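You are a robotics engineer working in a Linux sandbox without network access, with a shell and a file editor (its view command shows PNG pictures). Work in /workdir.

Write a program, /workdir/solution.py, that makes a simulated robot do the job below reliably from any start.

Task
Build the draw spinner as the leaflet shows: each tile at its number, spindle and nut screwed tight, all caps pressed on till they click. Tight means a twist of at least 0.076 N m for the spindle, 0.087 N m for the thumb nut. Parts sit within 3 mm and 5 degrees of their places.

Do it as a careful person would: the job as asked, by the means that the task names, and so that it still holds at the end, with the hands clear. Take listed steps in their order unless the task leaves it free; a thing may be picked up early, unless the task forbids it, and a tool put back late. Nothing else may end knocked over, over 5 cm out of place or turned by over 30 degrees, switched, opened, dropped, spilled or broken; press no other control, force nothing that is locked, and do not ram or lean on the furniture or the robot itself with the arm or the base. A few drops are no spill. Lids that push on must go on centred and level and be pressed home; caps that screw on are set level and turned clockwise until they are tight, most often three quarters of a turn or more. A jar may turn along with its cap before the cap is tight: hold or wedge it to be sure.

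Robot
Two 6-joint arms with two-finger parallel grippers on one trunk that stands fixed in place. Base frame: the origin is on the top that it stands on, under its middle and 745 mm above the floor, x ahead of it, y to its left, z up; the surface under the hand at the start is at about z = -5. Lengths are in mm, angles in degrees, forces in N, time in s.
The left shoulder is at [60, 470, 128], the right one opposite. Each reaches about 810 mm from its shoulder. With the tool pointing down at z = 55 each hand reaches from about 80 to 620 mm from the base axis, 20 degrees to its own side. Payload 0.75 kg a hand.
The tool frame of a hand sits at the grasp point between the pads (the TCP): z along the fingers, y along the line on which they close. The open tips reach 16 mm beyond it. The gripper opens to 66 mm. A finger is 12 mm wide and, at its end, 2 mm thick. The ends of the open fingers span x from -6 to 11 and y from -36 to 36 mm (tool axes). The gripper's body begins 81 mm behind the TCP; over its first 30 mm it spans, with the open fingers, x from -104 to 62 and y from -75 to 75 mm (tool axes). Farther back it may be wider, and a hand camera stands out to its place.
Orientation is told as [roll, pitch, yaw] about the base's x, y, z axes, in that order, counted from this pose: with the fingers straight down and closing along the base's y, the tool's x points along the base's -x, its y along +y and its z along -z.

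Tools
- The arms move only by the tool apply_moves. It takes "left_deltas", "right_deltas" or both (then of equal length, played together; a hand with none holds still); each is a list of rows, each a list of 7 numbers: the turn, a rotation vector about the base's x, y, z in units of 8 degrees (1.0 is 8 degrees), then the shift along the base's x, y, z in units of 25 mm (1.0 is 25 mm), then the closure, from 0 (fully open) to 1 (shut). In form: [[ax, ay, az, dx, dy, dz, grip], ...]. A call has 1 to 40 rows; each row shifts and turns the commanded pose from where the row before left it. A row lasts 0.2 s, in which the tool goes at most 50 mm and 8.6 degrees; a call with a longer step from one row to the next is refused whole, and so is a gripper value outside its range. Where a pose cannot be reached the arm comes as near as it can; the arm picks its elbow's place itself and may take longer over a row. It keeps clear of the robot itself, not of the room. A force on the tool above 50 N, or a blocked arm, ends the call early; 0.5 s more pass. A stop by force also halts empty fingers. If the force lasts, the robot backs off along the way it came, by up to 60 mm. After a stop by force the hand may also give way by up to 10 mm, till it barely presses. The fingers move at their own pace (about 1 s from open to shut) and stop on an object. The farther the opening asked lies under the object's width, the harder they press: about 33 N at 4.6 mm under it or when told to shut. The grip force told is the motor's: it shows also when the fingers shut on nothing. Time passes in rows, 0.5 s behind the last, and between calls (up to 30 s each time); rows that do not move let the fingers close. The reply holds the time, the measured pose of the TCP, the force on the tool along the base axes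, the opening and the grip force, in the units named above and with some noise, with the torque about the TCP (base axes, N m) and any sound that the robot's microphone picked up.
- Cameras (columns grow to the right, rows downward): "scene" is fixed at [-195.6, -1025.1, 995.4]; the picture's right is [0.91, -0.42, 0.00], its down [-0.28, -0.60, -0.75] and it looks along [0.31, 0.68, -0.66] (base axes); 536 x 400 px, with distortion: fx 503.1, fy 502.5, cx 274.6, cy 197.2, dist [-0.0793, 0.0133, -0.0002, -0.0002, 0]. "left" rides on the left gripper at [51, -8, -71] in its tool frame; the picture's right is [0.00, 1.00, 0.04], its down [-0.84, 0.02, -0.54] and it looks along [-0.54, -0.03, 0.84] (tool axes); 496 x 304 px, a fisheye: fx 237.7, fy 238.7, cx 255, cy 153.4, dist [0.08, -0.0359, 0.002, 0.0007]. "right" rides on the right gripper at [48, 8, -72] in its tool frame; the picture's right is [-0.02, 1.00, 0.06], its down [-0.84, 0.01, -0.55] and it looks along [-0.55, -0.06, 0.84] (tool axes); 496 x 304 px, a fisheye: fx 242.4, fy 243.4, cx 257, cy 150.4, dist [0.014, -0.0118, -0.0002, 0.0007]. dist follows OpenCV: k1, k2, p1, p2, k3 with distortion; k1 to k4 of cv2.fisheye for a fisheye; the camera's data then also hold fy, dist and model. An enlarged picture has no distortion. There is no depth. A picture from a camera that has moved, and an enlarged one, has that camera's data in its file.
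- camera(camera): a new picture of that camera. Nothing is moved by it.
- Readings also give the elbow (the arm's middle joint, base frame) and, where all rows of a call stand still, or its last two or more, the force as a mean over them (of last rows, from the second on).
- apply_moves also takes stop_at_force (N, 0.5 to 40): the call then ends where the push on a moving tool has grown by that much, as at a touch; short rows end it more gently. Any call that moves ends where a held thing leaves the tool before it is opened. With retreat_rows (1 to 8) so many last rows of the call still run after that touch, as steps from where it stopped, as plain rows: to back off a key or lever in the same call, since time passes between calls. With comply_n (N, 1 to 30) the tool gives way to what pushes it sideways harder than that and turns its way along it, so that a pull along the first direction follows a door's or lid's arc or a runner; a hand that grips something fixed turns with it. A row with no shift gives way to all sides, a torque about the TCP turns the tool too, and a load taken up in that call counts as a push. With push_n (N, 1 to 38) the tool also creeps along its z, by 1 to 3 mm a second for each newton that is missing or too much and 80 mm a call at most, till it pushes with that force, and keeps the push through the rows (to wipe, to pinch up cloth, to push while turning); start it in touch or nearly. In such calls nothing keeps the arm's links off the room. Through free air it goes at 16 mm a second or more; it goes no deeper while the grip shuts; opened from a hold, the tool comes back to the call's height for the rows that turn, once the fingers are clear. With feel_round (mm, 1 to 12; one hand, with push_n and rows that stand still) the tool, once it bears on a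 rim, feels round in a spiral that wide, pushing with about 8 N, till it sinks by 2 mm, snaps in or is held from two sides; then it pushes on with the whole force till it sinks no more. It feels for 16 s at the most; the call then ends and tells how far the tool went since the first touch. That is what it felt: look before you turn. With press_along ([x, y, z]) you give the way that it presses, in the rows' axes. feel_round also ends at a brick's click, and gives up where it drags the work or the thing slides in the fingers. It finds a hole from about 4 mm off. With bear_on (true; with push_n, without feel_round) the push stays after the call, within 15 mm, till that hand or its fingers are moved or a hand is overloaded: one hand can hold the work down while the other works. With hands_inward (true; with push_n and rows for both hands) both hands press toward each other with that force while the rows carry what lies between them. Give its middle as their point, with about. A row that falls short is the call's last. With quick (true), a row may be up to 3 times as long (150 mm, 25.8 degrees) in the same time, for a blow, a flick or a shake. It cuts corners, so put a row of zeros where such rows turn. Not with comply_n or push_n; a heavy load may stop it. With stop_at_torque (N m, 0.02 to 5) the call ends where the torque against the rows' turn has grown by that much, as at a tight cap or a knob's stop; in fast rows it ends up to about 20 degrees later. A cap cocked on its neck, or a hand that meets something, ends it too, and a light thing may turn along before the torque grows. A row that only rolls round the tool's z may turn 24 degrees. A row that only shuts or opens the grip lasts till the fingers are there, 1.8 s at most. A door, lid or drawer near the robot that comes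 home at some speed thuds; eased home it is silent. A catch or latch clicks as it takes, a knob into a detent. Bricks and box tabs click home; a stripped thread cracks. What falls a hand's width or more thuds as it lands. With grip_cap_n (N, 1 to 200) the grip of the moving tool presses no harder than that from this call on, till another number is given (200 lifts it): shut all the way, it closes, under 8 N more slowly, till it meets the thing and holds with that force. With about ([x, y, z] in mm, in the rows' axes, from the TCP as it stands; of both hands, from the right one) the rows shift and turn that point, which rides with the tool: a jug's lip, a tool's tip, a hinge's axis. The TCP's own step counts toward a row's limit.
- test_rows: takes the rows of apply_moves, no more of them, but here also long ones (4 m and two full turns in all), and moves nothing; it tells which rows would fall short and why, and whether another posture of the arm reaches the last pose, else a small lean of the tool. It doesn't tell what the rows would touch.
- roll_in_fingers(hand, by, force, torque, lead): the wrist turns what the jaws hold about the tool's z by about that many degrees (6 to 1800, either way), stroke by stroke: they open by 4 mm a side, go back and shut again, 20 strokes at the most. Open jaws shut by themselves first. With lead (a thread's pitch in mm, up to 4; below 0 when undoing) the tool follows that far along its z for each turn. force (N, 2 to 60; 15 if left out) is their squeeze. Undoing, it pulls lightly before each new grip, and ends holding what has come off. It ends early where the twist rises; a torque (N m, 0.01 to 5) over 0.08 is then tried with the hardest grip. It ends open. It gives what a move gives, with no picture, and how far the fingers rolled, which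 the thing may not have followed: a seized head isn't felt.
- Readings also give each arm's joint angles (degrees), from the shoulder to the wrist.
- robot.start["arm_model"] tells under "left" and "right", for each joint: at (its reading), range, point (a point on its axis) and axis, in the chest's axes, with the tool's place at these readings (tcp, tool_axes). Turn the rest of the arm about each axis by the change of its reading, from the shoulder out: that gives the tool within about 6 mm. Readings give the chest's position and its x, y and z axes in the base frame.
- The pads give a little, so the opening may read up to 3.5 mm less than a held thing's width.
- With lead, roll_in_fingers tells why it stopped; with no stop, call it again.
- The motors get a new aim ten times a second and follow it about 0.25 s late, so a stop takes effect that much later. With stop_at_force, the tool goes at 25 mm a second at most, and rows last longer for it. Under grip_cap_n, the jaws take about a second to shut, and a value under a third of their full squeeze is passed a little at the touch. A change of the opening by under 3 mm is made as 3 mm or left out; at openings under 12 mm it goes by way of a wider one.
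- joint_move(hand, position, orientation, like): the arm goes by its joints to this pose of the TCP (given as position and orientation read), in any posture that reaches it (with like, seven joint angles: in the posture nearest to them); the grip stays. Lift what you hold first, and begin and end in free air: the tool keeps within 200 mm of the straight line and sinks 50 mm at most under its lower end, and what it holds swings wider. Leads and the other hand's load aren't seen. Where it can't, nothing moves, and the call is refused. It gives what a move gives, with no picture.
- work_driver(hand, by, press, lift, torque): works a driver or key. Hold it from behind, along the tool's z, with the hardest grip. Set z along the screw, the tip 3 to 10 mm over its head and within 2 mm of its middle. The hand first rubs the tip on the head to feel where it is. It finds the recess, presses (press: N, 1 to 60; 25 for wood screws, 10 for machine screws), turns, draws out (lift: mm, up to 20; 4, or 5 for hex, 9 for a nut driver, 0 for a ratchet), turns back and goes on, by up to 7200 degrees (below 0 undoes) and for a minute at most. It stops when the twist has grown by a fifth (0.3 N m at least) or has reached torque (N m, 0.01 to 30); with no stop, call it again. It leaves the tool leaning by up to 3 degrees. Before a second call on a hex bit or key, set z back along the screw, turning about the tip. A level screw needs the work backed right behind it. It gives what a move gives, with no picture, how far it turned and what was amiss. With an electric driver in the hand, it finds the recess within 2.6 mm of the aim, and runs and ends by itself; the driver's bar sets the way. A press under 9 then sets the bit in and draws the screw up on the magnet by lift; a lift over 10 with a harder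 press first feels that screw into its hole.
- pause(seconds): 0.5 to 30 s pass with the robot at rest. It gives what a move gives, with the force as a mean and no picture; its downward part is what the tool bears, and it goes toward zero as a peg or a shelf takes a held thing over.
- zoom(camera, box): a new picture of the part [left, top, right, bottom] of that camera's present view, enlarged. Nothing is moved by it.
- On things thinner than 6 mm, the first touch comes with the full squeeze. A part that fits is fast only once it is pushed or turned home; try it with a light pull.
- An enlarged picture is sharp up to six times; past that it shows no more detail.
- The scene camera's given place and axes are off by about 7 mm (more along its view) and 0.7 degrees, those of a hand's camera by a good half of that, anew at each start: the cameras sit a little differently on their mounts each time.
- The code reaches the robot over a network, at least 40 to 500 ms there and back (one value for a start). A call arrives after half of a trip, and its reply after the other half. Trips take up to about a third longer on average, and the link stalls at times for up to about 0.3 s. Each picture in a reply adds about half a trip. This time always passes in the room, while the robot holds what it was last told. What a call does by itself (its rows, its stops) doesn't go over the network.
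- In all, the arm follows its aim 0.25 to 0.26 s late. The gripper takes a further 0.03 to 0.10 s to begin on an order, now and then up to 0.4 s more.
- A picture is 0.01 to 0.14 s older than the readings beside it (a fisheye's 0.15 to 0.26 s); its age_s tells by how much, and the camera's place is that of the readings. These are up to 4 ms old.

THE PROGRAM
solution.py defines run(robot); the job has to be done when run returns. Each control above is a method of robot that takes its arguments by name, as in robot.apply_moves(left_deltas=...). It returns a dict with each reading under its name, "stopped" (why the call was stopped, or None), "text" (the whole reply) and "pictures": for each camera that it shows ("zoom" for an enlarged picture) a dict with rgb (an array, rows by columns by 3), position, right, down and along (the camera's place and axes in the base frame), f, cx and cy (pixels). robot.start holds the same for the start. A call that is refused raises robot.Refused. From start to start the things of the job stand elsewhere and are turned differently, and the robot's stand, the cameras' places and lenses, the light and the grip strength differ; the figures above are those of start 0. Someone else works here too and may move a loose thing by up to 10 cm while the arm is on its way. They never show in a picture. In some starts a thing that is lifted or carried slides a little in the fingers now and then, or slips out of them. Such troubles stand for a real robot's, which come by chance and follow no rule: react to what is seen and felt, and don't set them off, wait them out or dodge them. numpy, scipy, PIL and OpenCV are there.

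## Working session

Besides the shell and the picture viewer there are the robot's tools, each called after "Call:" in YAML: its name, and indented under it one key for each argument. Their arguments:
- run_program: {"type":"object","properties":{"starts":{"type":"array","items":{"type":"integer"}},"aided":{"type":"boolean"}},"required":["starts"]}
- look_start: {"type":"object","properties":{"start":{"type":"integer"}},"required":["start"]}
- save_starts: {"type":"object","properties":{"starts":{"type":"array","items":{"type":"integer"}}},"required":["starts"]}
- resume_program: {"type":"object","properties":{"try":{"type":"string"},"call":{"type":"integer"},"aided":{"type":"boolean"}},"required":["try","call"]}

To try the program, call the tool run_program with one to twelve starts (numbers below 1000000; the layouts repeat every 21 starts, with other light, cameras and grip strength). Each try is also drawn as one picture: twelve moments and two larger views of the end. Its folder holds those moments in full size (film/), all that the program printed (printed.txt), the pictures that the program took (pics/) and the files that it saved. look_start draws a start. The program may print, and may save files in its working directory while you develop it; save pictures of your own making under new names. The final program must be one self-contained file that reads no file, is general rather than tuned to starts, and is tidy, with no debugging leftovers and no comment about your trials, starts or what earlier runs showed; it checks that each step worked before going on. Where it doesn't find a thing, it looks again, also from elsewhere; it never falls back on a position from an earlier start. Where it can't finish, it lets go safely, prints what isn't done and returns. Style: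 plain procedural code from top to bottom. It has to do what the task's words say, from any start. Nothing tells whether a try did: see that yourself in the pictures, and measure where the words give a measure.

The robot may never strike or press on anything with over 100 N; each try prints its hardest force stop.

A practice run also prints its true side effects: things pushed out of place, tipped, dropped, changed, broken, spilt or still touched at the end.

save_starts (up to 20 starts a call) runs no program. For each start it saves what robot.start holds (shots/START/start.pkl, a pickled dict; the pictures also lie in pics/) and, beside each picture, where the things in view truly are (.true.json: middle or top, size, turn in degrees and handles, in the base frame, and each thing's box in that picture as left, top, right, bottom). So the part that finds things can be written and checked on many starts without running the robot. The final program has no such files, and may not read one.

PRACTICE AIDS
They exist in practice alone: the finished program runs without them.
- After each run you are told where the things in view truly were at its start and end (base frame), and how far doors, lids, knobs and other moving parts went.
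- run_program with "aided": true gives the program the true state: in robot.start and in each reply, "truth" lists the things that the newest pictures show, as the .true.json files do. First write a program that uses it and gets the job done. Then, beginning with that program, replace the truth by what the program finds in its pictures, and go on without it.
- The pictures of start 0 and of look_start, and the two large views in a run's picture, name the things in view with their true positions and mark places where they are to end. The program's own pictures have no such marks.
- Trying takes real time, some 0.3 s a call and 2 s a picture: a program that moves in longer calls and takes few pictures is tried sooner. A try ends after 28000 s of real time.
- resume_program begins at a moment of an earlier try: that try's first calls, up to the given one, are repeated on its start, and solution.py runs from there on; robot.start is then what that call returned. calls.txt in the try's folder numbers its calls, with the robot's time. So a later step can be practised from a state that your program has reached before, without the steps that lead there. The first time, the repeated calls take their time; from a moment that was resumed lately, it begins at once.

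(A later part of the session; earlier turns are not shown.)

Call:
run_program:
  starts: [16,3]
  aided: true

```text
start 16: the program ran to its end; ended at 2 s after 6 calls; force stops 0; side effects: none; picture: runs/004_start16/film.png
truly, at the start (base frame, mm): yellow team tile middle [239.0, 247.0, 5.0], turned 8.0 degrees; green team tile middle [498.0, 398.0, 5.0], turned 95.0 degrees; red team tile middle [482.0, 248.0, 5.0], turned -13.0 degrees; blue team tile middle [295.0, 362.0, 5.0], turned -27.0 degrees; purple team tile middle [362.0, 205.0, 5.0], turned -113.0 degrees; ball bearing middle [245.0, -399.0, 3.0], turned -132.0 degrees; spinner arrow middle [422.0, -399.0, 8.0], turned 164.0 degrees; white spacer middle [435.0, -459.0, 3.0], turned 17.0 degrees; brass stud cap middle [302.0, -306.0, 5.0], turned -97.0 degrees; brass stud cap middle [292.0, -273.0, 5.0], turned 27.0 degrees; brass stud cap middle [197.0, -250.0, 5.0], turned 43.0 degrees; brass stud cap middle [342.0, -259.0, 5.0], turned -171.0 degrees; brass stud cap middle [301.0, -417.0, 5.0], turned -92.0 degrees; spindle middle [429.0, -292.0, 8.0], turned -78.0 degrees; thumb nut middle [329.0, -221.0, 4.0], turned -88.0 degrees; green end cap middle [204.0, -407.0, 7.0], turned 17.0 degrees
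truly, at the end (base frame, mm): yellow team tile middle [239.0, 247.0, 5.0], turned 8.0 degrees; green team tile middle [498.0, 398.0, 5.0], turned 95.0 degrees; red team tile middle [482.0, 248.0, 5.0], turned -13.0 degrees; blue team tile middle [295.0, 362.0, 5.0], turned -27.0 degrees; purple team tile middle [362.0, 205.0, 5.0], turned -113.0 degrees; ball bearing middle [245.0, -399.0, 3.0], turned -132.0 degrees; spinner arrow middle [422.0, -399.0, 8.0], turned 164.0 degrees; white spacer middle [435.0, -459.0, 3.0], turned 17.0 degrees; brass stud cap middle [302.0, -306.0, 5.0], turned -97.0 degrees; brass stud cap middle [292.0, -273.0, 5.0], turned 27.0 degrees; brass stud cap middle [197.0, -250.0, 5.0], turned 43.0 degrees; brass stud cap middle [342.0, -259.0, 5.0], turned -171.0 degrees; brass stud cap middle [301.0, -417.0, 5.0], turned -92.0 degrees; spindle middle [429.0, -292.0, 8.0], turned -78.0 degrees; thumb nut middle [329.0, -221.0, 4.0], turned -88.0 degrees; green end cap middle [204.0, -407.0, 7.0], turned 17.0 degrees
[-113.6  -35.9 1095.5]
['Refused', 'start']
{'position': array([-113.6,  -35.9, 1095.5]), 'right': array([ 0.1339, -0.991 ,  0.    ]), 'down': array([-0.9138, -0.1235, -0.3869]), 'along': array([ 0.3834,  0.0518, -0.9221]), 'f': 1192.7, 'cx': 100.8, 'cy': 511.7, 'age_s': 0.122, 'rgb': (396, 536, 3)} ['stopped', 'text', '2.78 times; it has an f, cx and cy of its own', 'truth', 'pictures'] 2.78 times; it has an f, cx and cy of its own
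{'position': array([-113.6,  -35.9, 1095.5]), 'right': array([ 0.1339, -0.991 ,  0.    ]), 'down': array([-0.9138, -0.1235, -0.3869]), 'along': array([ 0.3834,  0.0518, -0.9221]), 'f': 2422.8, 'cx': 161.0, 'cy': 972.9, 'age_s': 0.123, 'rgb': (396, 536, 3)} ['stopped', 'text', '5.64 times; it has an f, cx and cy of its own', 'truth', 'pictures'] 5.64 times; it has an f, cx and cy of its own
{'position': array([-113.6,  -35.9, 1095.5]), 'right': array([ 0.1339, -0.991 ,  0.    ]), 'down': array([-0.9138, -0.1235, -0.3869]), 'along': array([ 0.3834,  0.0518, -0.9221]), 'f': 2327.1, 'cx': -289.2, 'cy': 895.9, 'age_s': 0.094, 'rgb': (396, 536, 3)} ['stopped', 'text', '5.42 times; it has an f, cx and cy of its own', 'truth', 'pictures'] 5.42 times; it has an f, cx and cy of its own
{'position': array([-113.6,  -35.9, 1095.5]), 'right': array([ 0.1339, -0.991 ,  0.    ]), 'down': array([-0.9138, -0.1235, -0.3869]), 'along': array([ 0.3834,  0.0518, -0.9221]), 'f': 2458.5, 'cx': 165.7, 'cy': 721.3, 'age_s': 0.065, 'rgb': (396, 536, 3)} ['stopped', 'text', '5.72 times; it has an f, cx and cy of its own', 'truth', 'pictures'] 5.72 times; it has an f, cx and cy of its own
{'position': array([-113.6,  -35.9, 1095.5]), 'right': array([ 0.1339, -0.991 ,  0.    ]), 'down': array([-0.9138, -0.1235, -0.3869]), 'along': array([ 0.3834,  0.0518, -0.9221]), 'f': 2303.1, 'cx': -253.7, 'cy': 625.2, 'age_s': 0.123, 'rgb': (396, 536, 3)} ['stopped', 'text', '5.36 times; it has an f, cx and cy of its own', 'truth', 'pictures'] 5.36 times; it has an f, cx and cy of its own
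{'position': array([-113.6,  -35.9, 1095.5]), 'right': array([ 0.1339, -0.991 ,  0.    ]), 'down': array([-0.9138, -0.1235, -0.3869]), 'along': array([ 0.3834,  0.0518, -0.9221]), 'f': 1781.1, 'cx': 200.3, 'cy': 207.0, 'age_s': 0.077, 'rgb': (396, 536, 3)} ['stopped', 'text', '4.15 times; it has an f, cx and cy of its own', 'truth', 'pictures'] 4.15 times; it has an f, cx and cy of its own

start 3: the program ran to its end; ended at 1 s after 5 calls; force stops 0; side effects: none; picture: runs/004_start3/film.png
truly, at the start (base frame, mm): yellow team tile middle [256.0, 333.0, 1.0], turned -147.0 degrees; green team tile middle [386.0, 224.0, 1.0], turned 81.0 degrees; red team tile middle [513.0, 398.0, 1.0], turned 35.0 degrees; blue team tile middle [263.0, 437.0, 1.0], turned -48.0 degrees; purple team tile middle [493.0, 261.0, 1.0], turned 59.0 degrees; ball bearing middle [404.0, -249.0, -1.0], turned -15.0 degrees; spinner arrow middle [108.0, -283.0, 4.0], turned -166.0 degrees; white spacer middle [466.0, -171.0, -1.0], turned 174.0 degrees; brass stud cap middle [296.0, -129.0, 0.0], turned 170.0 degrees; brass stud cap middle [373.0, -196.0, 0.0], turned -94.0 degrees; brass stud cap middle [134.0, -133.0, 0.0], turned -26.0 degrees; brass stud cap middle [302.0, -311.0, 0.0], turned 161.0 degrees; brass stud cap middle [290.0, -196.0, 0.0], turned -52.0 degrees; spindle middle [418.0, -186.0, 38.0], turned -87.0 degrees; thumb nut middle [252.0, -259.0, 0.0], turned 64.0 degrees; green end cap middle [148.0, -335.0, 2.0], turned -157.0 degrees
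truly, at the end (base frame, mm): yellow team tile middle [256.0, 333.0, 1.0], turned -147.0 degrees; green team tile middle [386.0, 224.0, 1.0], turned 81.0 degrees; red team tile middle [513.0, 398.0, 1.0], turned 35.0 degrees; blue team tile middle [263.0, 437.0, 1.0], turned -48.0 degrees; purple team tile middle [493.0, 261.0, 1.0], turned 59.0 degrees; ball bearing middle [404.0, -249.0, -1.0], turned -15.0 degrees; spinner arrow middle [108.0, -283.0, 4.0], turned -166.0 degrees; white spacer middle [466.0, -171.0, -1.0], turned 174.0 degrees; brass stud cap middle [296.0, -129.0, 0.0], turned 170.0 degrees; brass stud cap middle [373.0, -196.0, 0.0], turned -94.0 degrees; brass stud cap middle [134.0, -133.0, 0.0], turned -26.0 degrees; brass stud cap middle [302.0, -311.0, 0.0], turned 161.0 degrees; brass stud cap middle [290.0, -196.0, 0.0], turned -52.0 degrees; spindle middle [418.0, -186.0, 38.0], turned -87.0 degrees; thumb nut middle [252.0, -259.0, 0.0], turned 64.0 degrees; green end cap middle [148.0, -335.0, 2.0], turned -157.0 degrees
[ 128.1 -820.8  348.5]
['Refused', 'start']
{'position': array([ 128.1, -820.8,  348.5]), 'right': array([ 0.9537, -0.3006,  0.    ]), 'down': array([-0.0868, -0.2755, -0.9574]), 'along': array([ 0.2878,  0.9131, -0.2889]), 'f': 1800.5, 'cx': 356.7, 'cy': 61.6, 'age_s': 0.12, 'rgb': (396, 536, 3)} ['stopped', 'text', '3.82 times; it has an f, cx and cy of its own', 'truth', 'pictures'] 3.82 times; it has an f, cx and cy of its own
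{'position': array([ 128.1, -820.8,  348.5]), 'right': array([ 0.9537, -0.3006,  0.    ]), 'down': array([-0.0868, -0.2755, -0.9574]), 'along': array([ 0.2878,  0.9131, -0.2889]), 'f': 2052.8, 'cx': -2.7, 'cy': -111.2, 'age_s': 0.098, 'rgb': (396, 536, 3)} ['stopped', 'text', '4.35 times; it has an f, cx and cy of its own', 'truth', 'pictures'] 4.35 times; it has an f, cx and cy of its own
{'position': array([ 128.1, -820.8,  348.5]), 'right': array([ 0.9537, -0.3006,  0.    ]), 'down': array([-0.0868, -0.2755, -0.9574]), 'along': array([ 0.2878,  0.9131, -0.2889]), 'f': 2257.0, 'cx': 864.6, 'cy': -508.4, 'age_s': 0.111, 'rgb': (396, 536, 3)} ['stopped', 'text', '4.79 times; it has an f, cx and cy of its own', 'truth', 'pictures'] 4.79 times; it has an f, cx and cy of its own
{'position': array([ 128.1, -820.8,  348.5]), 'right': array([ 0.9537, -0.3006,  0.    ]), 'down': array([-0.0868, -0.2755, -0.9574]), 'along': array([ 0.2878,  0.9131, -0.2889]), 'f': 2165.1, 'cx': 351.9, 'cy': -301.8, 'age_s': 0.123, 'rgb': (396, 536, 3)} ['stopped', 'text', '4.59 times; it has an f, cx and cy of its own', 'truth', 'pictures'] 4.59 times; it has an f, cx and cy of its own
{'position': array([ 128.1, -820.8,  348.5]), 'right': array([ 0.9537, -0.3006,  0.    ]), 'down': array([-0.0868, -0.2755, -0.9574]), 'along': array([ 0.2878,  0.9131, -0.2889]), 'f': 1479.9, 'cx': 420.0, 'cy': 220.3, 'age_s': 0.101, 'rgb': (396, 536, 3)} ['stopped', 'text', '3.14 times; it has an f, cx and cy of its own', 'truth', 'pictures'] 3.14 times; it has an f, cx and cy of its own
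```

```bash
cd /workdir && ls -R runs/004_start16 && cat runs/004_start16/calls.txt && cat > dev/grid.py <<'E'
import sys,cv2,numpy as np,os
out=sys.argv[1]; cols=int(sys.argv[2]); files=sys.argv[3:]
sc=float(os.environ.get('SC',1))
ims=[cv2.imread(f) for f in files]
ims=[cv2.resize(i,None,fx=sc,fy=sc,interpolation=cv2.INTER_AREA if sc<1 else cv2.INTER_CUBIC) for i in ims]
h=max(i.shape[0] for i in ims); w=max(i.shape[1] for i in ims)
rows=(len(ims)+cols-1)//cols
G=np.zeros((rows*h,cols*w,3),np.uint8)
for k,(i,f) in enumerate(zip(ims,files)):
    cv2.putText(i,os.path.basename(f)[:-4],(3,12),0,0.4,(0,255,255),1)
    G[k//cols*h:k//cols*h+i.shape[0],k%cols*w:k%cols*w+i.shape[1]]=i
cv2.imwrite(out,G)
E
python3 dev/grid.py dev/out/a.png 3 runs/004_start16/pics/*zoom*.png; python3 dev/grid.py dev/out/b.png 3 runs/004_start3/pics/*zoom*.png
```

```text
runs/004_start16:
calls.txt
film
film.png
pics
printed.txt
solution.py

runs/004_start16/film:
00_0s.png
01_0s.png
02_0s.png
03_0s.png
04_0s.png
05_0s.png
06_2s.png
07_2s.png
08_2s.png
09_2s.png
10_2s.png
11_2s.png

runs/004_start16/pics:
000_left.json
000_left.png
000_right.json
000_right.png
000_scene.json
000_scene.png
001_zoom.json
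001_zoom.png
002_zoom.json
002_zoom.png
003_zoom.json
003_zoom.png
004_zoom.json
004_zoom.png
005_zoom.json
005_zoom.png
006_zoom.json
006_zoom.png
1 0.1 s zoom
2 0.5 s zoom
3 0.9 s zoom
4 1.3 s zoom
5 1.7 s zoom
6 2.1 s zoom
```

View /workdir/dev/out/a.png

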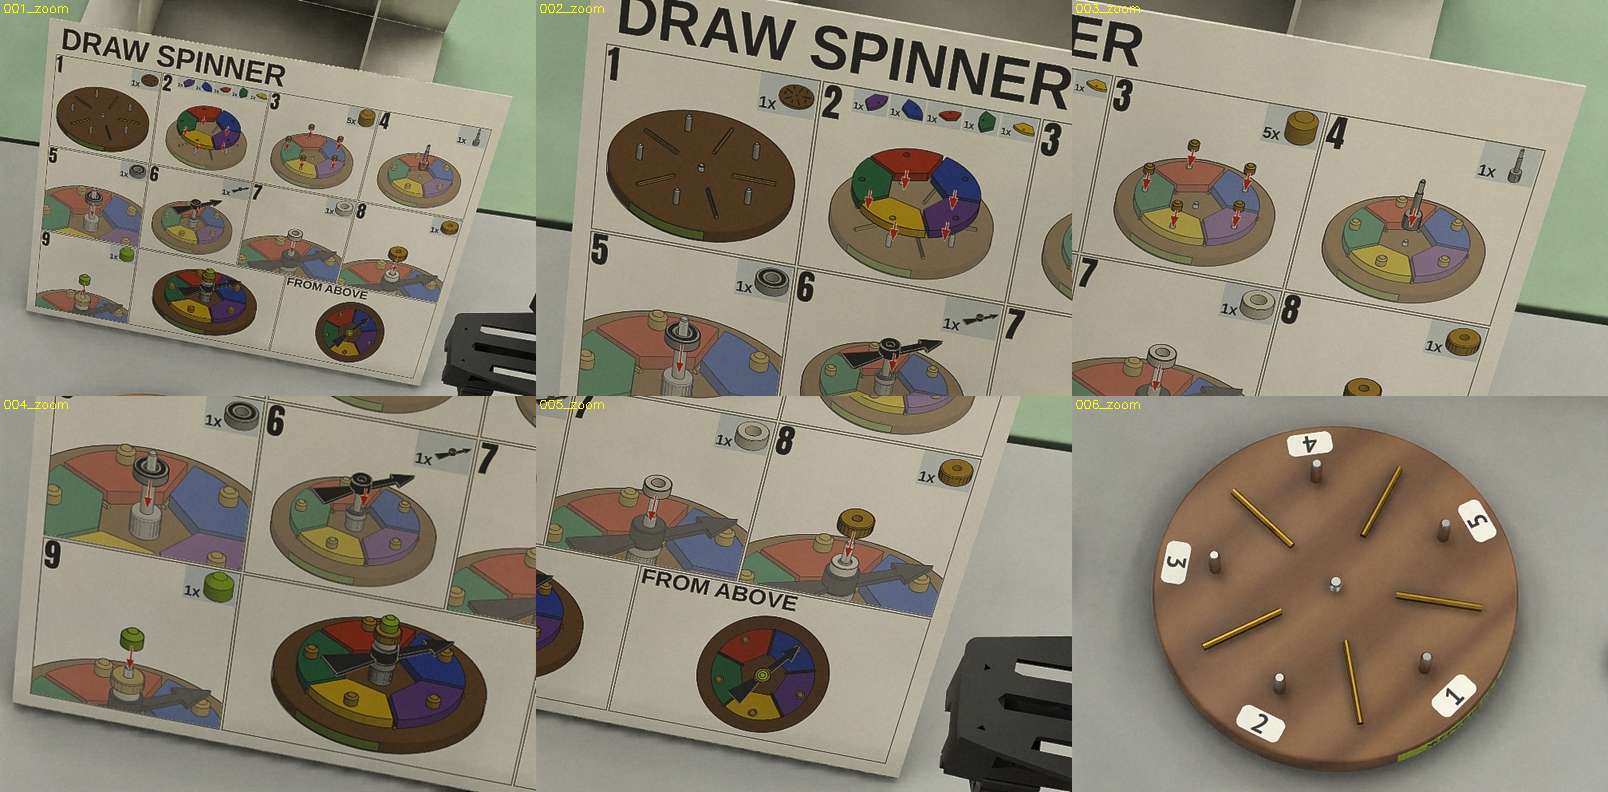

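View /workdir/dev/out/b.png

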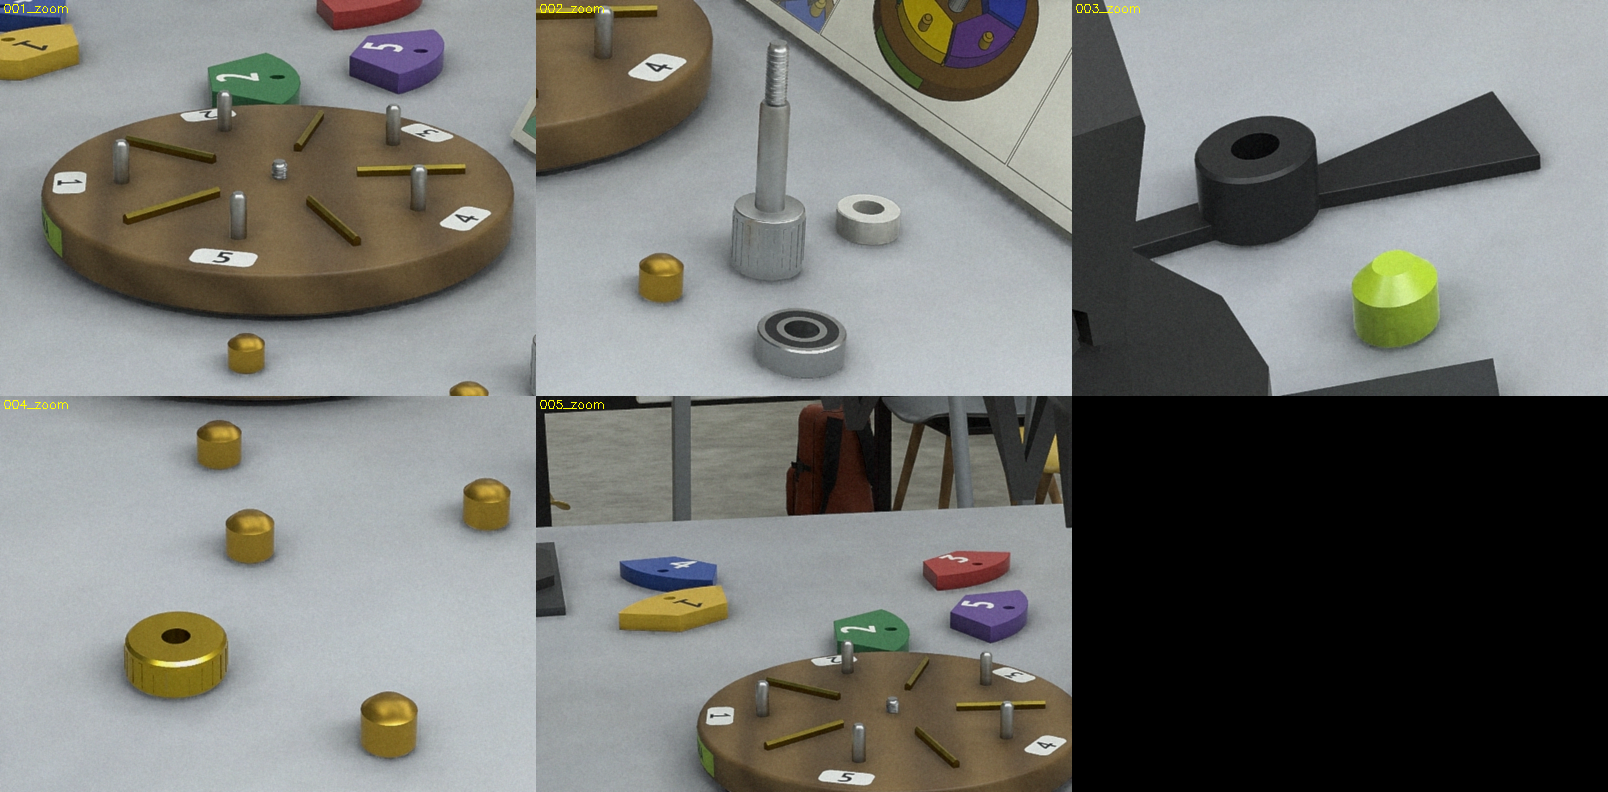

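```bash
cd /workdir && cat > solution.py <<'E'
import numpy as np, pickle, time, os
def run(robot):
    print(os.getcwd(), os.listdir('.'))
    def show(tag,r):
        print(tag, r['time'], r['right_position'], r['right_orientation'], r['right_force'], r['right_width'], r['stopped'], list(r['pictures'].keys()), round(time.time()-t0,1))
    t0=time.time()
    show('start',robot.start)
    Z=[0,0,0,0,0,0,0]
    r=robot.apply_moves(right_deltas=[Z]); show('zero',r)
    print(r['text']); print(r.keys())
    r=robot.apply_moves(right_deltas=[Z]); show('zero',r)
    r=robot.apply_moves(right_deltas=[[0,0,0,-1,0,-1,0]]*4); show('-100,0,-100',r)
    r=robot.apply_moves(right_deltas=[Z]); show('zero',r)
    r=robot.apply_moves(right_deltas=[Z]); show('zero',r)
    for ax in (3,4,5):
        for s in (1,1,1,1,-1,-1,-1,-1,-1,-1):
            row=list(Z); row[ax]=s*1/25
            r=robot.apply_moves(right_deltas=[row]); show(f'{ax} {s}',r)
    r=robot.camera(camera='right'); print(r.keys(), time.time()-t0)
    r=robot.zoom(camera='right',box=[0,0,496,304]); print({k:(v if k!='rgb' else v.shape) for k,v in r['pictures']['zoom'].items()})
    r=robot.zoom(camera='right',box=[124,50,372,202]); print({k:(v if k!='rgb' else v.shape) for k,v in r['pictures']['zoom'].items()})
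    r=robot.zoom(camera='right',box=[10,10,110,70]); print({k:(v if k!='rgb' else v.shape) for k,v in r['pictures']['zoom'].items()})
    r=robot.apply_moves(right_deltas=[Z[:6]+[0.5]]); show('half',r)
    r=robot.camera(camera='right')
    r=robot.apply_moves(right_deltas=[Z[:6]+[1]]); show('shut',r)
    r=robot.camera(camera='right')
E
```

```text
(no output)
```

Call:
run_program:
  starts: [0]

```text
start 0: the program ran to its end; ended at 35 s after 43 calls; force stops 0; side effects: none; picture: runs/005_start0/film.png
truly, at the start (base frame, mm): yellow team tile middle [147.0, 90.0, 2.0], turned 39.0 degrees; green team tile middle [396.0, 376.0, 2.0], turned -73.0 degrees; red team tile middle [175.0, 331.0, 2.0], turned 67.0 degrees; blue team tile middle [498.0, 120.0, 2.0], turned 101.0 degrees; purple team tile middle [380.0, -400.0, 2.0], turned 45.0 degrees; ball bearing middle [245.0, -357.0, 0.0], turned 1.0 degrees; spinner arrow middle [327.0, 145.0, 5.0], turned -47.0 degrees; white spacer middle [115.0, -235.0, 0.0], turned -53.0 degrees; brass stud cap middle [110.0, -132.0, 2.0], turned -93.0 degrees; brass stud cap middle [202.0, -231.0, 2.0], turned -73.0 degrees; brass stud cap middle [171.0, -223.0, 2.0], turned 29.0 degrees; brass stud cap middle [60.0, -315.0, 2.0], turned -143.0 degrees; brass stud cap middle [362.0, -521.0, 2.0], turned -67.0 degrees; spindle middle [418.0, -234.0, 39.0], turned -88.0 degrees; thumb nut middle [360.0, -258.0, 1.0], turned -113.0 degrees; green end cap middle [196.0, -461.0, 4.0], turned 166.0 degrees
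truly, at the end (base frame, mm): yellow team tile middle [147.0, 90.0, 2.0], turned 39.0 degrees; green team tile middle [396.0, 376.0, 2.0], turned -73.0 degrees; red team tile middle [175.0, 331.0, 2.0], turned 67.0 degrees; blue team tile middle [498.0, 120.0, 2.0], turned 101.0 degrees; purple team tile middle [380.0, -400.0, 2.0], turned 45.0 degrees; ball bearing middle [245.0, -357.0, 0.0], turned 1.0 degrees; spinner arrow middle [327.0, 145.0, 5.0], turned -47.0 degrees; white spacer middle [115.0, -235.0, 0.0], turned -53.0 degrees; brass stud cap middle [110.0, -132.0, 2.0], turned -93.0 degrees; brass stud cap middle [202.0, -231.0, 2.0], turned -73.0 degrees; brass stud cap middle [171.0, -223.0, 2.0], turned 29.0 degrees; brass stud cap middle [60.0, -315.0, 2.0], turned -143.0 degrees; brass stud cap middle [362.0, -521.0, 2.0], turned -67.0 degrees; spindle middle [418.0, -234.0, 39.0], turned -88.0 degrees; thumb nut middle [360.0, -258.0, 1.0], turned -113.0 degrees; green end cap middle [196.0, -461.0, 4.0], turned 166.0 degrees
 [283.4, -386.6, 173.0] [-0.6, 0.9, 0.0] [4.8, 0.0, 1.6] 66.0 None [] 10.4
4 1 17.3 [283.2, -385.8, 173.1] [-0.6, 0.9, 0.0] [5.9, 0.1, 1.1] 66.0 None [] 10.9
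4 -1 18.1 [283.2, -385.8, 173.1] [-0.6, 0.9, 0.0] [5.3, 1.3, 1.2] 66.0 None [] 11.4
4 -1 19.0 [283.2, -385.8, 173.0] [-0.6, 0.9, 0.0] [4.9, 2.3, 1.4] 66.0 None [] 11.9
4 -1 19.8 [283.2, -385.8, 173.0] [-0.6, 0.9, 0.0] [4.8, 2.5, 1.0] 66.0 None [] 12.4
4 -1 20.8 [283.5, -386.5, 172.8] [-0.6, 0.9, 0.0] [4.4, 3.2, 1.5] 66.0 None [] 12.9
4 -1 21.7 [283.7, -387.8, 173.1] [-0.6, 0.9, 0.0] [5.5, 3.6, 1.9] 66.0 None [] 13.6
4 -1 22.5 [283.7, -387.8, 173.1] [-0.6, 0.9, 0.1] [6.2, 4.6, 1.8] 66.0 None [] 14.1
5 1 23.4 [283.1, -388.8, 173.8] [-0.6, 1.0, 0.1] [4.9, 3.6, -0.1] 66.0 None [] 14.6
5 1 24.3 [282.8, -388.9, 173.8] [-0.6, 1.0, 0.1] [4.5, 1.8, -0.3] 66.0 None [] 15.1
5 1 25.1 [282.1, -389.1, 173.8] [-0.7, 1.2, 0.1] [3.4, 1.0, -1.1] 66.0 None [] 15.6
5 1 26.0 [281.3, -389.5, 173.8] [-0.7, 1.4, 0.1] [0.5, 0.7, -1.8] 66.0 None [] 16.1
5 -1 26.9 [281.3, -389.5, 173.8] [-0.7, 1.3, 0.1] [3.1, 1.9, -0.7] 66.0 None [] 16.9
5 -1 27.8 [281.8, -389.3, 173.8] [-0.7, 1.2, 0.1] [2.4, 2.6, 0.4] 66.0 None [] 17.4
5 -1 28.6 [282.6, -389.2, 173.8] [-0.6, 1.0, 0.1] [4.0, 3.7, 1.9] 66.0 None [] 17.9
5 -1 29.5 [283.0, -388.8, 173.9] [-0.5, 0.9, 0.1] [3.0, 3.1, 3.1] 66.0 None [] 18.3
5 -1 30.4 [283.4, -389.2, 173.1] [-0.5, 0.8, 0.1] [3.1, 3.0, 3.4] 66.0 None [] 18.8
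5 -1 31.3 [282.9, -389.5, 172.3] [-0.5, 0.9, 0.1] [4.3, 3.0, 2.7] 66.0 None [] 19.3
dict_keys(['stopped', 'text', 'taken', 'pictures']) 20.442634344100952
{'position': array([ 236.3, -381.1,  244. ]), 'right': array([ 0.0209,  0.9973, -0.0702]), 'down': array([0.8462, 0.0198, 0.5326]), 'along': array([ 0.5325, -0.0705, -0.8435]), 'f': 115.7, 'cx': 247.8, 'cy': 247.8, 'age_s': 0.191, 'rgb': (496, 496, 3)}
{'position': array([ 236.3, -381.1,  244. ]), 'right': array([ 0.0209,  0.9973, -0.0702]), 'down': array([0.8462, 0.0198, 0.5326]), 'along': array([ 0.5325, -0.0705, -0.8435]), 'f': 414.2, 'cx': 269.6, 'cy': 299.7, 'age_s': 0.188, 'rgb': (496, 496, 3)}
{'position': array([ 236.3, -381.1,  244. ]), 'right': array([ 0.0209,  0.9973, -0.0702]), 'down': array([0.8462, 0.0198, 0.5326]), 'along': array([ 0.5325, -0.0705, -0.8435]), 'f': 283.2, 'cx': 607.2, 'cy': 607.2, 'age_s': 0.176, 'rgb': (496, 496, 3)}
half 33.5 [283.0, -389.1, 171.8] [-0.3, 0.9, 0.2] [5.9, 3.3, 2.7] 32.9 None [] 23.5
shut 35.0 [282.6, -389.3, 171.8] [-0.3, 1.0, 0.2] [3.9, 3.1, 0.2] 0.0 None [] 25.0
```

```bash
cd /workdir && head -45 runs/005_start0/printed.txt; ls runs/005_start0/pics; python3 dev/grid.py dev/out/a.png 3 $(ls runs/005_start0/pics/*.png | grep -v 000_)
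```

```text
/workdir/runs/005_start0 ['.link', 'solution.py', 'printed.txt', 'pics']
start 0.0 [385.6, -388.4, 271.0] [-0.3, 1.2, 0.1] [0.4, 0.8, -0.5] 66.0 None ['scene', 'right', 'left'] 0.0
zero 0.8 [385.7, -388.9, 271.0] [-0.4, 1.1, 0.0] [0.8, -0.3, -0.7] 66.0 None [] 0.5
time: 0.8
left_position: [286.0, 19.1, 209.7]
left_orientation: [1.3, 0.8, -0.5]
left_force: [0.4, -0.9, -0.3]
left_mean force: [-2.71, 5.48, -2.93]
left_torque: [0.08, 0.09, 0.02]
left_width: 66.0
left_grip_force: 0.2
left_joint angles: [63.3, 34.0, 0.0, 43.3, 0.2, 104.3, 62.8]
left_elbow: [157.0, 276.1, 344.0]
right_position: [385.7, -388.9, 271.0]
right_orientation: [-0.4, 1.1, 0.0]
right_force: [0.8, -0.3, -0.7]
right_mean force: [0.59, -0.17, 0.68]
right_torque: [0.02, 0.02, 0.07]
right_width: 66.0
right_grip_force: 0.1
right_joint angles: [14.1, -3.2, 0.0, 85.6, -0.1, 98.9, 14.0]
right_elbow: [100.9, -460.0, 431.2]
right joints allow a turn about the tool's z of: [160.0, -180.0]
chest position: [-0.1, -0.0, 128.1]
chest axes: [[1.0, 0.0, 0.0], [0.0, 1.0, 0.0], [0.0, 0.0, 1.0]]
dict_keys(['stopped', 'text', 'time', 'left_position', 'left_orientation', 'left_force', 'left_mean force', 'left_torque', 'left_width', 'left_grip_force', 'left_joint angles', 'left_elbow', 'right_position', 'right_orientation', 'right_force', 'right_mean force', 'right_torque', 'right_width', 'right_grip_force', 'right_joint angles', 'right_elbow', "right joints allow a turn about the tool's z of", 'chest position', 'chest axes', 'pictures'])
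zero 1.7 [385.7, -388.9, 271.0] [-0.4, 1.1, 0.0] [1.2, 0.5, 0.5] 66.0 None [] 1.0
-100,0,-100 3.2 [286.7, -387.9, 173.0] [-0.6, 1.0, 0.1] [6.5, 2.1, 3.0] 66.0 None [] 1.9
zero 4.1 [285.9, -388.1, 172.2] [-0.6, 1.0, 0.1] [6.6, 0.8, 2.9] 66.0 None [] 2.4
zero 5.0 [285.9, -388.1, 172.2] [-0.6, 1.0, 0.1] [7.2, 1.0, 2.8] 66.0 None [] 2.9
3 1 5.9 [285.9, -388.0, 172.2] [-0.6, 1.0, 0.1] [4.3, 0.2, 1.8] 66.0 None [] 3.7
3 1 6.8 [285.9, -388.0, 172.2] [-0.6, 1.0, 0.1] [0.9, 1.3, -0.7] 66.0 None [] 4.2
3 1 7.6 [285.9, -387.9, 172.2] [-0.6, 1.0, 0.1] [0.1, 0.9, -0.7] 66.0 None [] 4.7
3 1 8.5 [285.9, -387.9, 172.2] [-0.6, 1.0, 0.1] [-4.8, 0.4, -2.1] 66.0 None [] 5.2
3 -1 9.4 [285.9, -388.0, 172.2] [-0.6, 1.0, 0.1] [-1.5, 1.4, -0.7] 66.0 None [] 5.7
3 -1 10.3 [285.9, -388.0, 172.2] [-0.6, 1.0, 0.1] [1.6, 1.7, -0.8] 66.0 None [] 6.2
3 -1 11.2 [285.9, -388.0, 172.2] [-0.6, 1.0, 0.1] [3.1, 3.1, -0.2] 66.0 None [] 7.1
3 -1 12.0 [285.8, -388.0, 172.2] [-0.6, 1.0, 0.1] [4.3, 2.2, 0.5] 66.0 None [] 7.5
3 -1 12.9 [285.0, -388.2, 173.3] [-0.5, 0.8, 0.1] [6.2, 3.2, 2.2] 66.0 None [] 8.1
3 -1 13.8 [284.5, -388.3, 173.5] [-0.5, 0.8, 0.1] [5.8, 1.3, 2.2] 66.0 None [] 8.6
4 1 14.7 [284.5, -388.3, 173.5] [-0.5, 0.8, 0.1] [7.1, 1.8, 1.6] 66.0 None [] 9.0
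4 1 15.5 [283.6, -387.3, 173.0] [-0.6, 0.9, 0.0] [6.8, 0.2, 2.4] 66.0 None [] 9.5
4 1 16.4 [283.4, -386.6, 173.0] [-0.6, 0.9, 0.0] [4.8, 0.0, 1.6] 66.0 None [] 10.4
4 1 17.3 [283.2, -385.8, 173.1] [-0.6, 0.9, 0.0] [5.9, 0.1, 1.1] 66.0 None [] 10.9
4 -1 18.1 [283.2, -385.8, 173.1] [-0.6, 0.9, 0.0] [5.3, 1.3, 1.2] 66.0 None [] 11.4
000_left.json
000_left.png
000_right.json
000_right.png
000_scene.json
000_scene.png
042_right.json
042_right.png
043_zoom.json
043_zoom.png
044_zoom.json
044_zoom.png
045_zoom.json
045_zoom.png
047_right.json
047_right.png
049_right.json
049_right.png
```

View /workdir/dev/out/a.png

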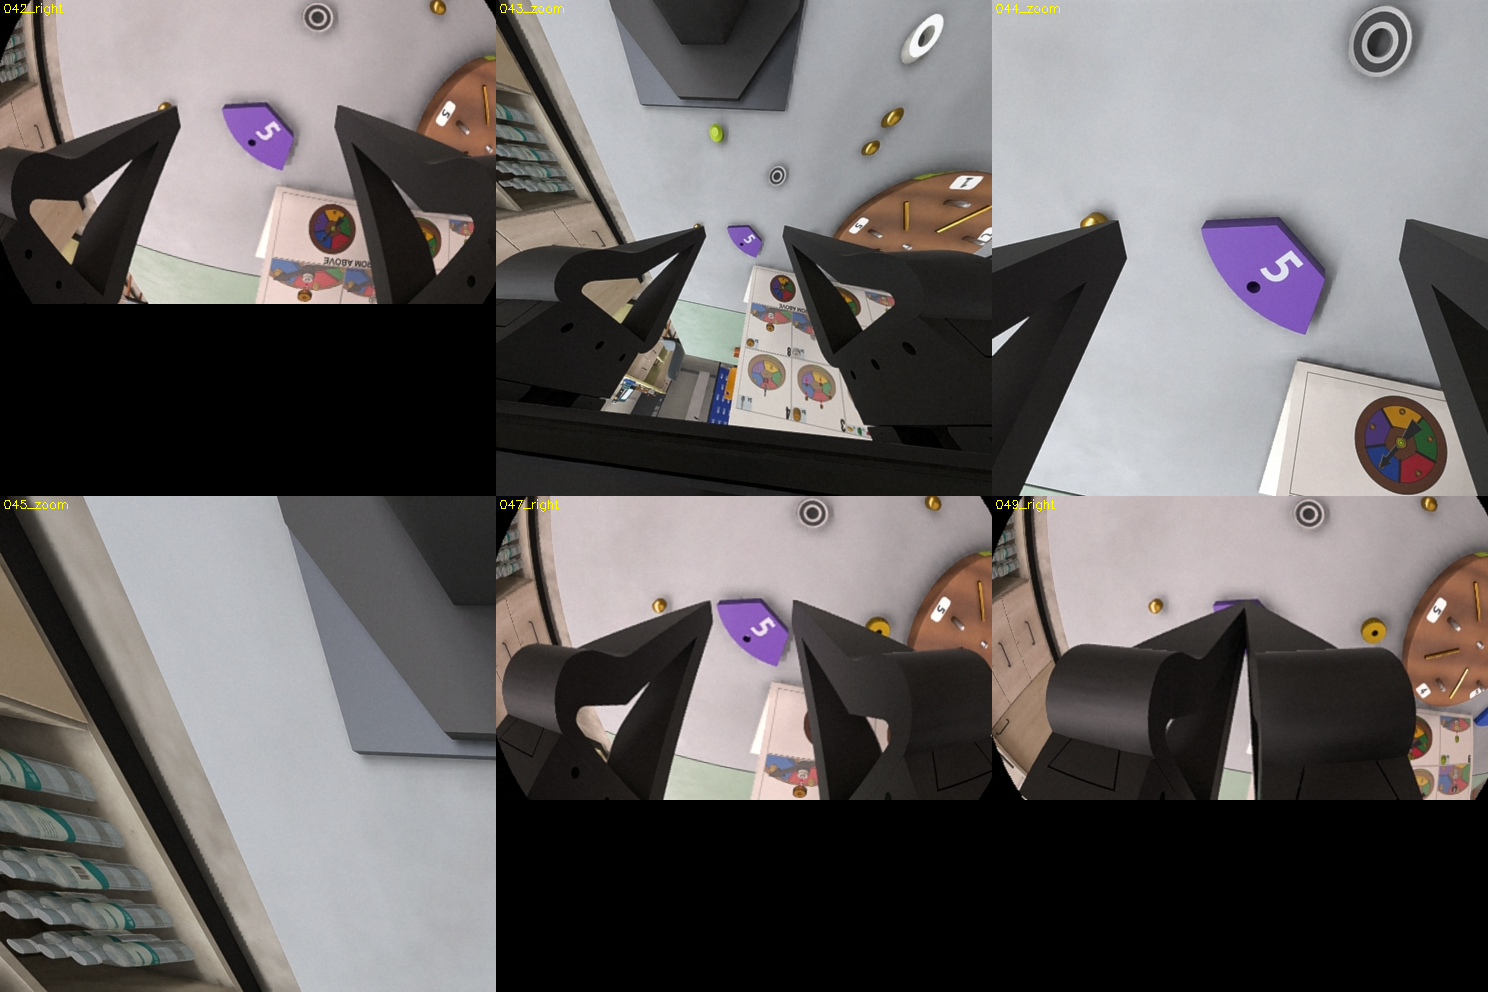

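```bash
cd /workdir && cat > dev/rec.py <<'E'

# ---- development recorder (not part of the final program) ----
import pickle as _pk, time as _tm
class Rec:
    def __init__(s, robot):
        s._r=robot; s.start=robot.start; s.Refused=robot.Refused; s.n=0; s.t0=_tm.time()
        s.f=open('log.pkl','wb'); s._put('start',{},robot.start)
    def _put(s,name,kw,r):
        d=dict(r); d['pictures']={c:{k:v for k,v in p.items() if k!='rgb'} for c,p in r.get('pictures',{}).items()}
        _pk.dump((s.n,name,kw,d,_tm.time()-s.t0),s.f); s.f.flush()
    def note(s,name,**kw):
        _pk.dump((s.n,'note:'+name,kw,{},_tm.time()-s.t0),s.f); s.f.flush()
    def __getattr__(s,name):
        fn=getattr(s._r,name)
        def call(**kw):
            s.n+=1
            r=fn(**kw); s._put(name,kw,r); return r
        return call
E
cat > dev/ex_common.py <<'E'
import numpy as np, cv2
from scipy.spatial.transform import Rotation as Rot
DOWN=np.diag([-1.,1,-1])
def ori(o): return Rot.from_euler('xyz',o,degrees=True).as_matrix()@DOWN
CMD={}; GRIP={'left':0,'right':0}
def init(robot):
    for h in ('left','right'):
        CMD[h]=(np.array(robot.start[h+'_position']),ori(robot.start[h+'_orientation']))
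def go(robot,h,p,R,grip=None,step=40,turn=8,**kw):
    p0,R0=CMD[h]; p=np.array(p,float)
    if grip is not None: GRIP[h]=grip
    rv=Rot.from_matrix(R@R0.T).as_rotvec(degrees=True); d=p-p0
    n=int(max(1,np.ceil(np.linalg.norm(d)/step),np.ceil(np.linalg.norm(rv)/turn)))
    row=[*(rv/n/8),*(d/n/25),GRIP[h]]
    r=robot.apply_moves(**{h+'_deltas':[[float(x) for x in row]]*n},**kw)
    CMD[h]=(p,R)
    return r
E
cat > dev/util.py <<'E'
import pickle, numpy as np, cv2, glob, os
from scipy.spatial.transform import Rotation as Rot
np.set_printoptions(precision=2,suppress=True,linewidth=200)
def load(run):
    if not os.path.isdir(run): run=glob.glob(f'/workdir/runs/{run}*')[0]
    out=[]
    with open(run+'/log.pkl','rb') as f:
        while True:
            try: out.append(pickle.load(f))
            except EOFError: break
    for n,name,kw,r,t in out:
        for c,p in r.get('pictures',{}).items(): p['file']=f'{run}/pics/{n:03d}_{c}.png'
    return out
def rgb(p): return cv2.imread(p['file'])[:,:,::-1].copy()
E
python3 - <<'E'
import json,numpy as np
p=json.load(open('/workdir/runs/004_start16/pics/006_zoom.json'))
d=np.array(p['right'])*(263-p['cx'])/p['f']+np.array(p['down'])*(192-p['cy'])/p['f']+np.array(p['along'])
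o=np.array(p['position']); print(o+d*(22-o[2])/d[2])
E
grep -l "spinner base" shots/*/pics/*.true.json; grep -o '{"name": "spinner base[^}]*}' shots/*/pics/*.true.json
```

```text
[348.83168625 -14.92406172  22.        ]
shots/19/pics/000_left.true.json
shots/19/pics/000_right.true.json
shots/19/pics/000_scene.true.json
shots/19/pics/000_left.true.json:{"name": "spinner base", "centre": [331.0, -128.0, 23.0], "size": [240.0, 240.0, 47.0], "yaw": -47.0, "tilt": 0, "foot_top_z": [0.0, 47.0], "box": [-6, -62, 189, 167]}
shots/19/pics/000_right.true.json:{"name": "spinner base", "centre": [331.0, -128.0, 23.0], "size": [240.0, 240.0, 47.0], "yaw": -47.0, "tilt": 0, "foot_top_z": [0.0, 47.0], "box": [186, -32, 382, 152]}
shots/19/pics/000_scene.true.json:{"name": "spinner base", "centre": [331.0, -128.0, 23.0], "size": [240.0, 240.0, 47.0], "yaw": -47.0, "tilt": 0, "foot_top_z": [0.0, 47.0], "box": [219, 148, 299, 218]}
```

```bash
cd /workdir && cat > dev/ex1.py <<'E'

def run(robot):
    robot=Rec(robot); init(robot)
    B=np.array([331,-128.])
    rng=np.random.default_rng(1)
    park={'left':[300,430,260],'right':[300,-480,260]}
    for h in ('left','right'):
        p=CMD[h][0].copy(); p[2]=260
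        go(robot,h,p,DOWN); go(robot,h,park[h],DOWN)
    robot.camera(camera='scene')
    for h in ('right','left'):
        s=1 if h=='left' else -1
        poses=[(0,0,220,0,0,0),(-60,0,150,0,0,0),(0,0,120,0,0,0),(0,0,90,0,0,0),(0,60,100,0,0,0),(0,-60,100,0,0,0),(-70,0,100,0,0,0),(0,0,100,0,0,0),(30,0,100,0,0,0),(0,0,100,0,0,0),
          (0,0,130,0,0,-45*s),(0,0,130,0,0,-90*s),(0,0,130,0,0,-135*s),(0,0,130,0,0,-179*s),(0,0,130,0,0,-90*s),(0,0,130,0,0,0),(0,0,130,0,0,60*s),
          (0,0,130,20*s,0,-90*s),(0,0,130,-25*s,0,-90*s),(0,40*s,130,-50*s,0,-90*s),(0,0,130,0,-20,-90*s),(0,120*s,200,0,0,0),(-60,200*s,200,0,0,60*s),(-120,100*s,150,0,0,100*s)]
        for dx,dy,z,ro,pi,ya in poses:
            go(robot,h,[B[0]+dx,B[1]+dy,z],Rot.from_euler('zxy',[ya,ro,pi],degrees=True).as_matrix()@DOWN)
            robot.pause(seconds=0.5)
            robot.zoom(camera=h,box=[60,0,440,304])
        go(robot,h,[B[0]-50,B[1]+200*s,260],DOWN)
        go(robot,h,park[h],DOWN)
        go(robot,h,[330,400*s,150],DOWN)
        for g in (0,0.3,0.55,0.75,1.0):
            go(robot,h,[330,400*s,150],DOWN,grip=g)
            robot.pause(seconds=0.5)
            robot.zoom(camera=h,box=[150,20,360,230])
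        go(robot,h,park[h],DOWN,grip=0)
E
cat dev/ex_common.py dev/rec.py dev/ex1.py > solution.py
```

```text
(no output)
```

Call:
run_program:
  starts: [19,40,61]
  aided: true

```text
start 19: the program ran to its end; ended at 238 s after 187 calls; force stops 0; side effects: none; picture: runs/006_start19/film.png
truly, at the start (base frame, mm): yellow team tile middle [429.0, 261.0, 7.0], turned 43.0 degrees; green team tile middle [154.0, 98.0, 7.0], turned 121.0 degrees; red team tile middle [458.0, 152.0, 7.0], turned -86.0 degrees; blue team tile middle [126.0, 308.0, 7.0], turned 45.0 degrees; purple team tile middle [471.0, -551.0, 7.0], turned -36.0 degrees; ball bearing middle [188.0, -524.0, 5.0], turned -55.0 degrees; spinner arrow middle [345.0, 133.0, 10.0], turned -103.0 degrees; white spacer middle [280.0, -372.0, 5.0], turned 112.0 degrees; brass stud cap middle [217.0, -318.0, 6.0], turned 91.0 degrees; brass stud cap middle [289.0, -296.0, 6.0], turned -71.0 degrees; brass stud cap middle [240.0, -396.0, 6.0], turned 82.0 degrees; brass stud cap middle [487.0, -245.0, 6.0], turned 6.0 degrees; spindle middle [407.0, -266.0, 9.0], turned -165.0 degrees; thumb nut middle [328.0, -360.0, 6.0], turned -96.0 degrees; green end cap middle [181.0, -369.0, 8.0], turned -50.0 degrees; spinner base middle [331.0, -128.0, 23.0], turned -47.0 degrees
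truly, at the end (base frame, mm): yellow team tile middle [429.0, 261.0, 7.0], turned 43.0 degrees; green team tile middle [154.0, 98.0, 7.0], turned 121.0 degrees; red team tile middle [458.0, 152.0, 7.0], turned -86.0 degrees; blue team tile middle [126.0, 308.0, 7.0], turned 45.0 degrees; purple team tile middle [471.0, -551.0, 7.0], turned -36.0 degrees; ball bearing middle [188.0, -524.0, 5.0], turned -55.0 degrees; spinner arrow middle [345.0, 133.0, 10.0], turned -103.0 degrees; white spacer middle [280.0, -372.0, 5.0], turned 112.0 degrees; brass stud cap middle [217.0, -318.0, 6.0], turned 91.0 degrees; brass stud cap middle [289.0, -296.0, 6.0], turned -71.0 degrees; brass stud cap middle [552.0, -348.0, 6.0], turned -67.0 degrees; brass stud cap middle [240.0, -396.0, 6.0], turned 82.0 degrees; brass stud cap middle [487.0, -245.0, 6.0], turned 6.0 degrees; spindle middle [407.0, -266.0, 9.0], turned -165.0 degrees; thumb nut middle [328.0, -360.0, 6.0], turned -96.0 degrees; green end cap middle [181.0, -369.0, 8.0], turned -50.0 degrees

start 40: the program ran to its end; ended at 186 s after 187 calls; force stops 0; side effects: none; picture: runs/006_start40/film.png
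truly, at the start (base frame, mm): yellow team tile middle [429.0, 261.0, 7.0], turned 43.0 degrees; green team tile middle [154.0, 98.0, 7.0], turned 121.0 degrees; red team tile middle [458.0, 152.0, 7.0], turned -86.0 degrees; blue team tile middle [126.0, 308.0, 7.0], turned 45.0 degrees; purple team tile middle [471.0, -551.0, 7.0], turned -36.0 degrees; ball bearing middle [188.0, -524.0, 5.0], turned -55.0 degrees; spinner arrow middle [345.0, 133.0, 10.0], turned -103.0 degrees; white spacer middle [280.0, -372.0, 5.0], turned 112.0 degrees; brass stud cap middle [217.0, -318.0, 6.0], turned 91.0 degrees; brass stud cap middle [289.0, -296.0, 6.0], turned -71.0 degrees; brass stud cap middle [552.0, -348.0, 6.0], turned -67.0 degrees; brass stud cap middle [240.0, -396.0, 6.0], turned 82.0 degrees; brass stud cap middle [487.0, -245.0, 6.0], turned 6.0 degrees; spindle middle [407.0, -266.0, 9.0], turned -165.0 degrees; thumb nut middle [328.0, -360.0, 6.0], turned -96.0 degrees; green end cap middle [181.0, -369.0, 8.0], turned -50.0 degrees
truly, at the end (base frame, mm): yellow team tile middle [429.0, 261.0, 7.0], turned 43.0 degrees; green team tile middle [154.0, 98.0, 7.0], turned 121.0 degrees; red team tile middle [458.0, 152.0, 7.0], turned -86.0 degrees; blue team tile middle [126.0, 308.0, 7.0], turned 45.0 degrees; purple team tile middle [471.0, -551.0, 7.0], turned -36.0 degrees; ball bearing middle [188.0, -524.0, 5.0], turned -55.0 degrees; spinner arrow middle [345.0, 133.0, 10.0], turned -103.0 degrees; white spacer middle [280.0, -372.0, 5.0], turned 112.0 degrees; brass stud cap middle [217.0, -318.0, 6.0], turned 91.0 degrees; brass stud cap middle [289.0, -296.0, 6.0], turned -71.0 degrees; brass stud cap middle [552.0, -348.0, 6.0],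 turned -67.0 degrees; brass stud cap middle [240.0, -396.0, 6.0], turned 82.0 degrees; brass stud cap middle [487.0, -245.0, 6.0], turned 6.0 degrees; spindle middle [407.0, -266.0, 9.0], turned -165.0 degrees; thumb nut middle [328.0, -360.0, 6.0], turned -96.0 degrees; green end cap middle [181.0, -369.0, 8.0], turned -50.0 degrees

start 61: the program ran to its end; ended at 207 s after 187 calls; force stops 0; side effects: none; picture: runs/006_start61/film.png
truly, at the start (base frame, mm): yellow team tile middle [429.0, 261.0, 7.0], turned 43.0 degrees; green team tile middle [154.0, 98.0, 7.0], turned 121.0 degrees; red team tile middle [458.0, 152.0, 7.0], turned -86.0 degrees; blue team tile middle [126.0, 308.0, 7.0], turned 45.0 degrees; purple team tile middle [471.0, -551.0, 7.0], turned -36.0 degrees; ball bearing middle [188.0, -524.0, 5.0], turned -55.0 degrees; spinner arrow middle [345.0, 133.0, 10.0], turned -103.0 degrees; white spacer middle [280.0, -372.0, 5.0], turned 112.0 degrees; brass stud cap middle [217.0, -318.0, 6.0], turned 91.0 degrees; brass stud cap middle [289.0, -296.0, 6.0], turned -71.0 degrees; brass stud cap middle [552.0, -348.0, 6.0], turned -67.0 degrees; brass stud cap middle [240.0, -396.0, 6.0], turned 82.0 degrees; brass stud cap middle [487.0, -245.0, 6.0], turned 6.0 degrees; spindle middle [407.0, -266.0, 9.0], turned -165.0 degrees; thumb nut middle [328.0, -360.0, 6.0], turned -96.0 degrees; green end cap middle [181.0, -369.0, 8.0], turned -50.0 degrees
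truly, at the end (base frame, mm): yellow team tile middle [429.0, 261.0, 7.0], turned 43.0 degrees; green team tile middle [154.0, 98.0, 7.0], turned 121.0 degrees; red team tile middle [458.0, 152.0, 7.0], turned -86.0 degrees; blue team tile middle [126.0, 308.0, 7.0], turned 45.0 degrees; purple team tile middle [471.0, -551.0, 7.0], turned -36.0 degrees; ball bearing middle [188.0, -524.0, 5.0], turned -55.0 degrees; spinner arrow middle [345.0, 133.0, 10.0], turned -103.0 degrees; white spacer middle [280.0, -372.0, 5.0], turned 112.0 degrees; brass stud cap middle [217.0, -318.0, 6.0], turned 91.0 degrees; brass stud cap middle [289.0, -296.0, 6.0], turned -71.0 degrees; brass stud cap middle [552.0, -348.0, 6.0], turned -67.0 degrees; brass stud cap middle [240.0, -396.0, 6.0], turned 82.0 degrees; brass stud cap middle [487.0, -245.0, 6.0], turned 6.0 degrees; spindle middle [407.0, -266.0, 9.0], turned -165.0 degrees; thumb nut middle [328.0, -360.0, 6.0], turned -96.0 degrees; green end cap middle [181.0, -369.0, 8.0], turned -50.0 degrees
```

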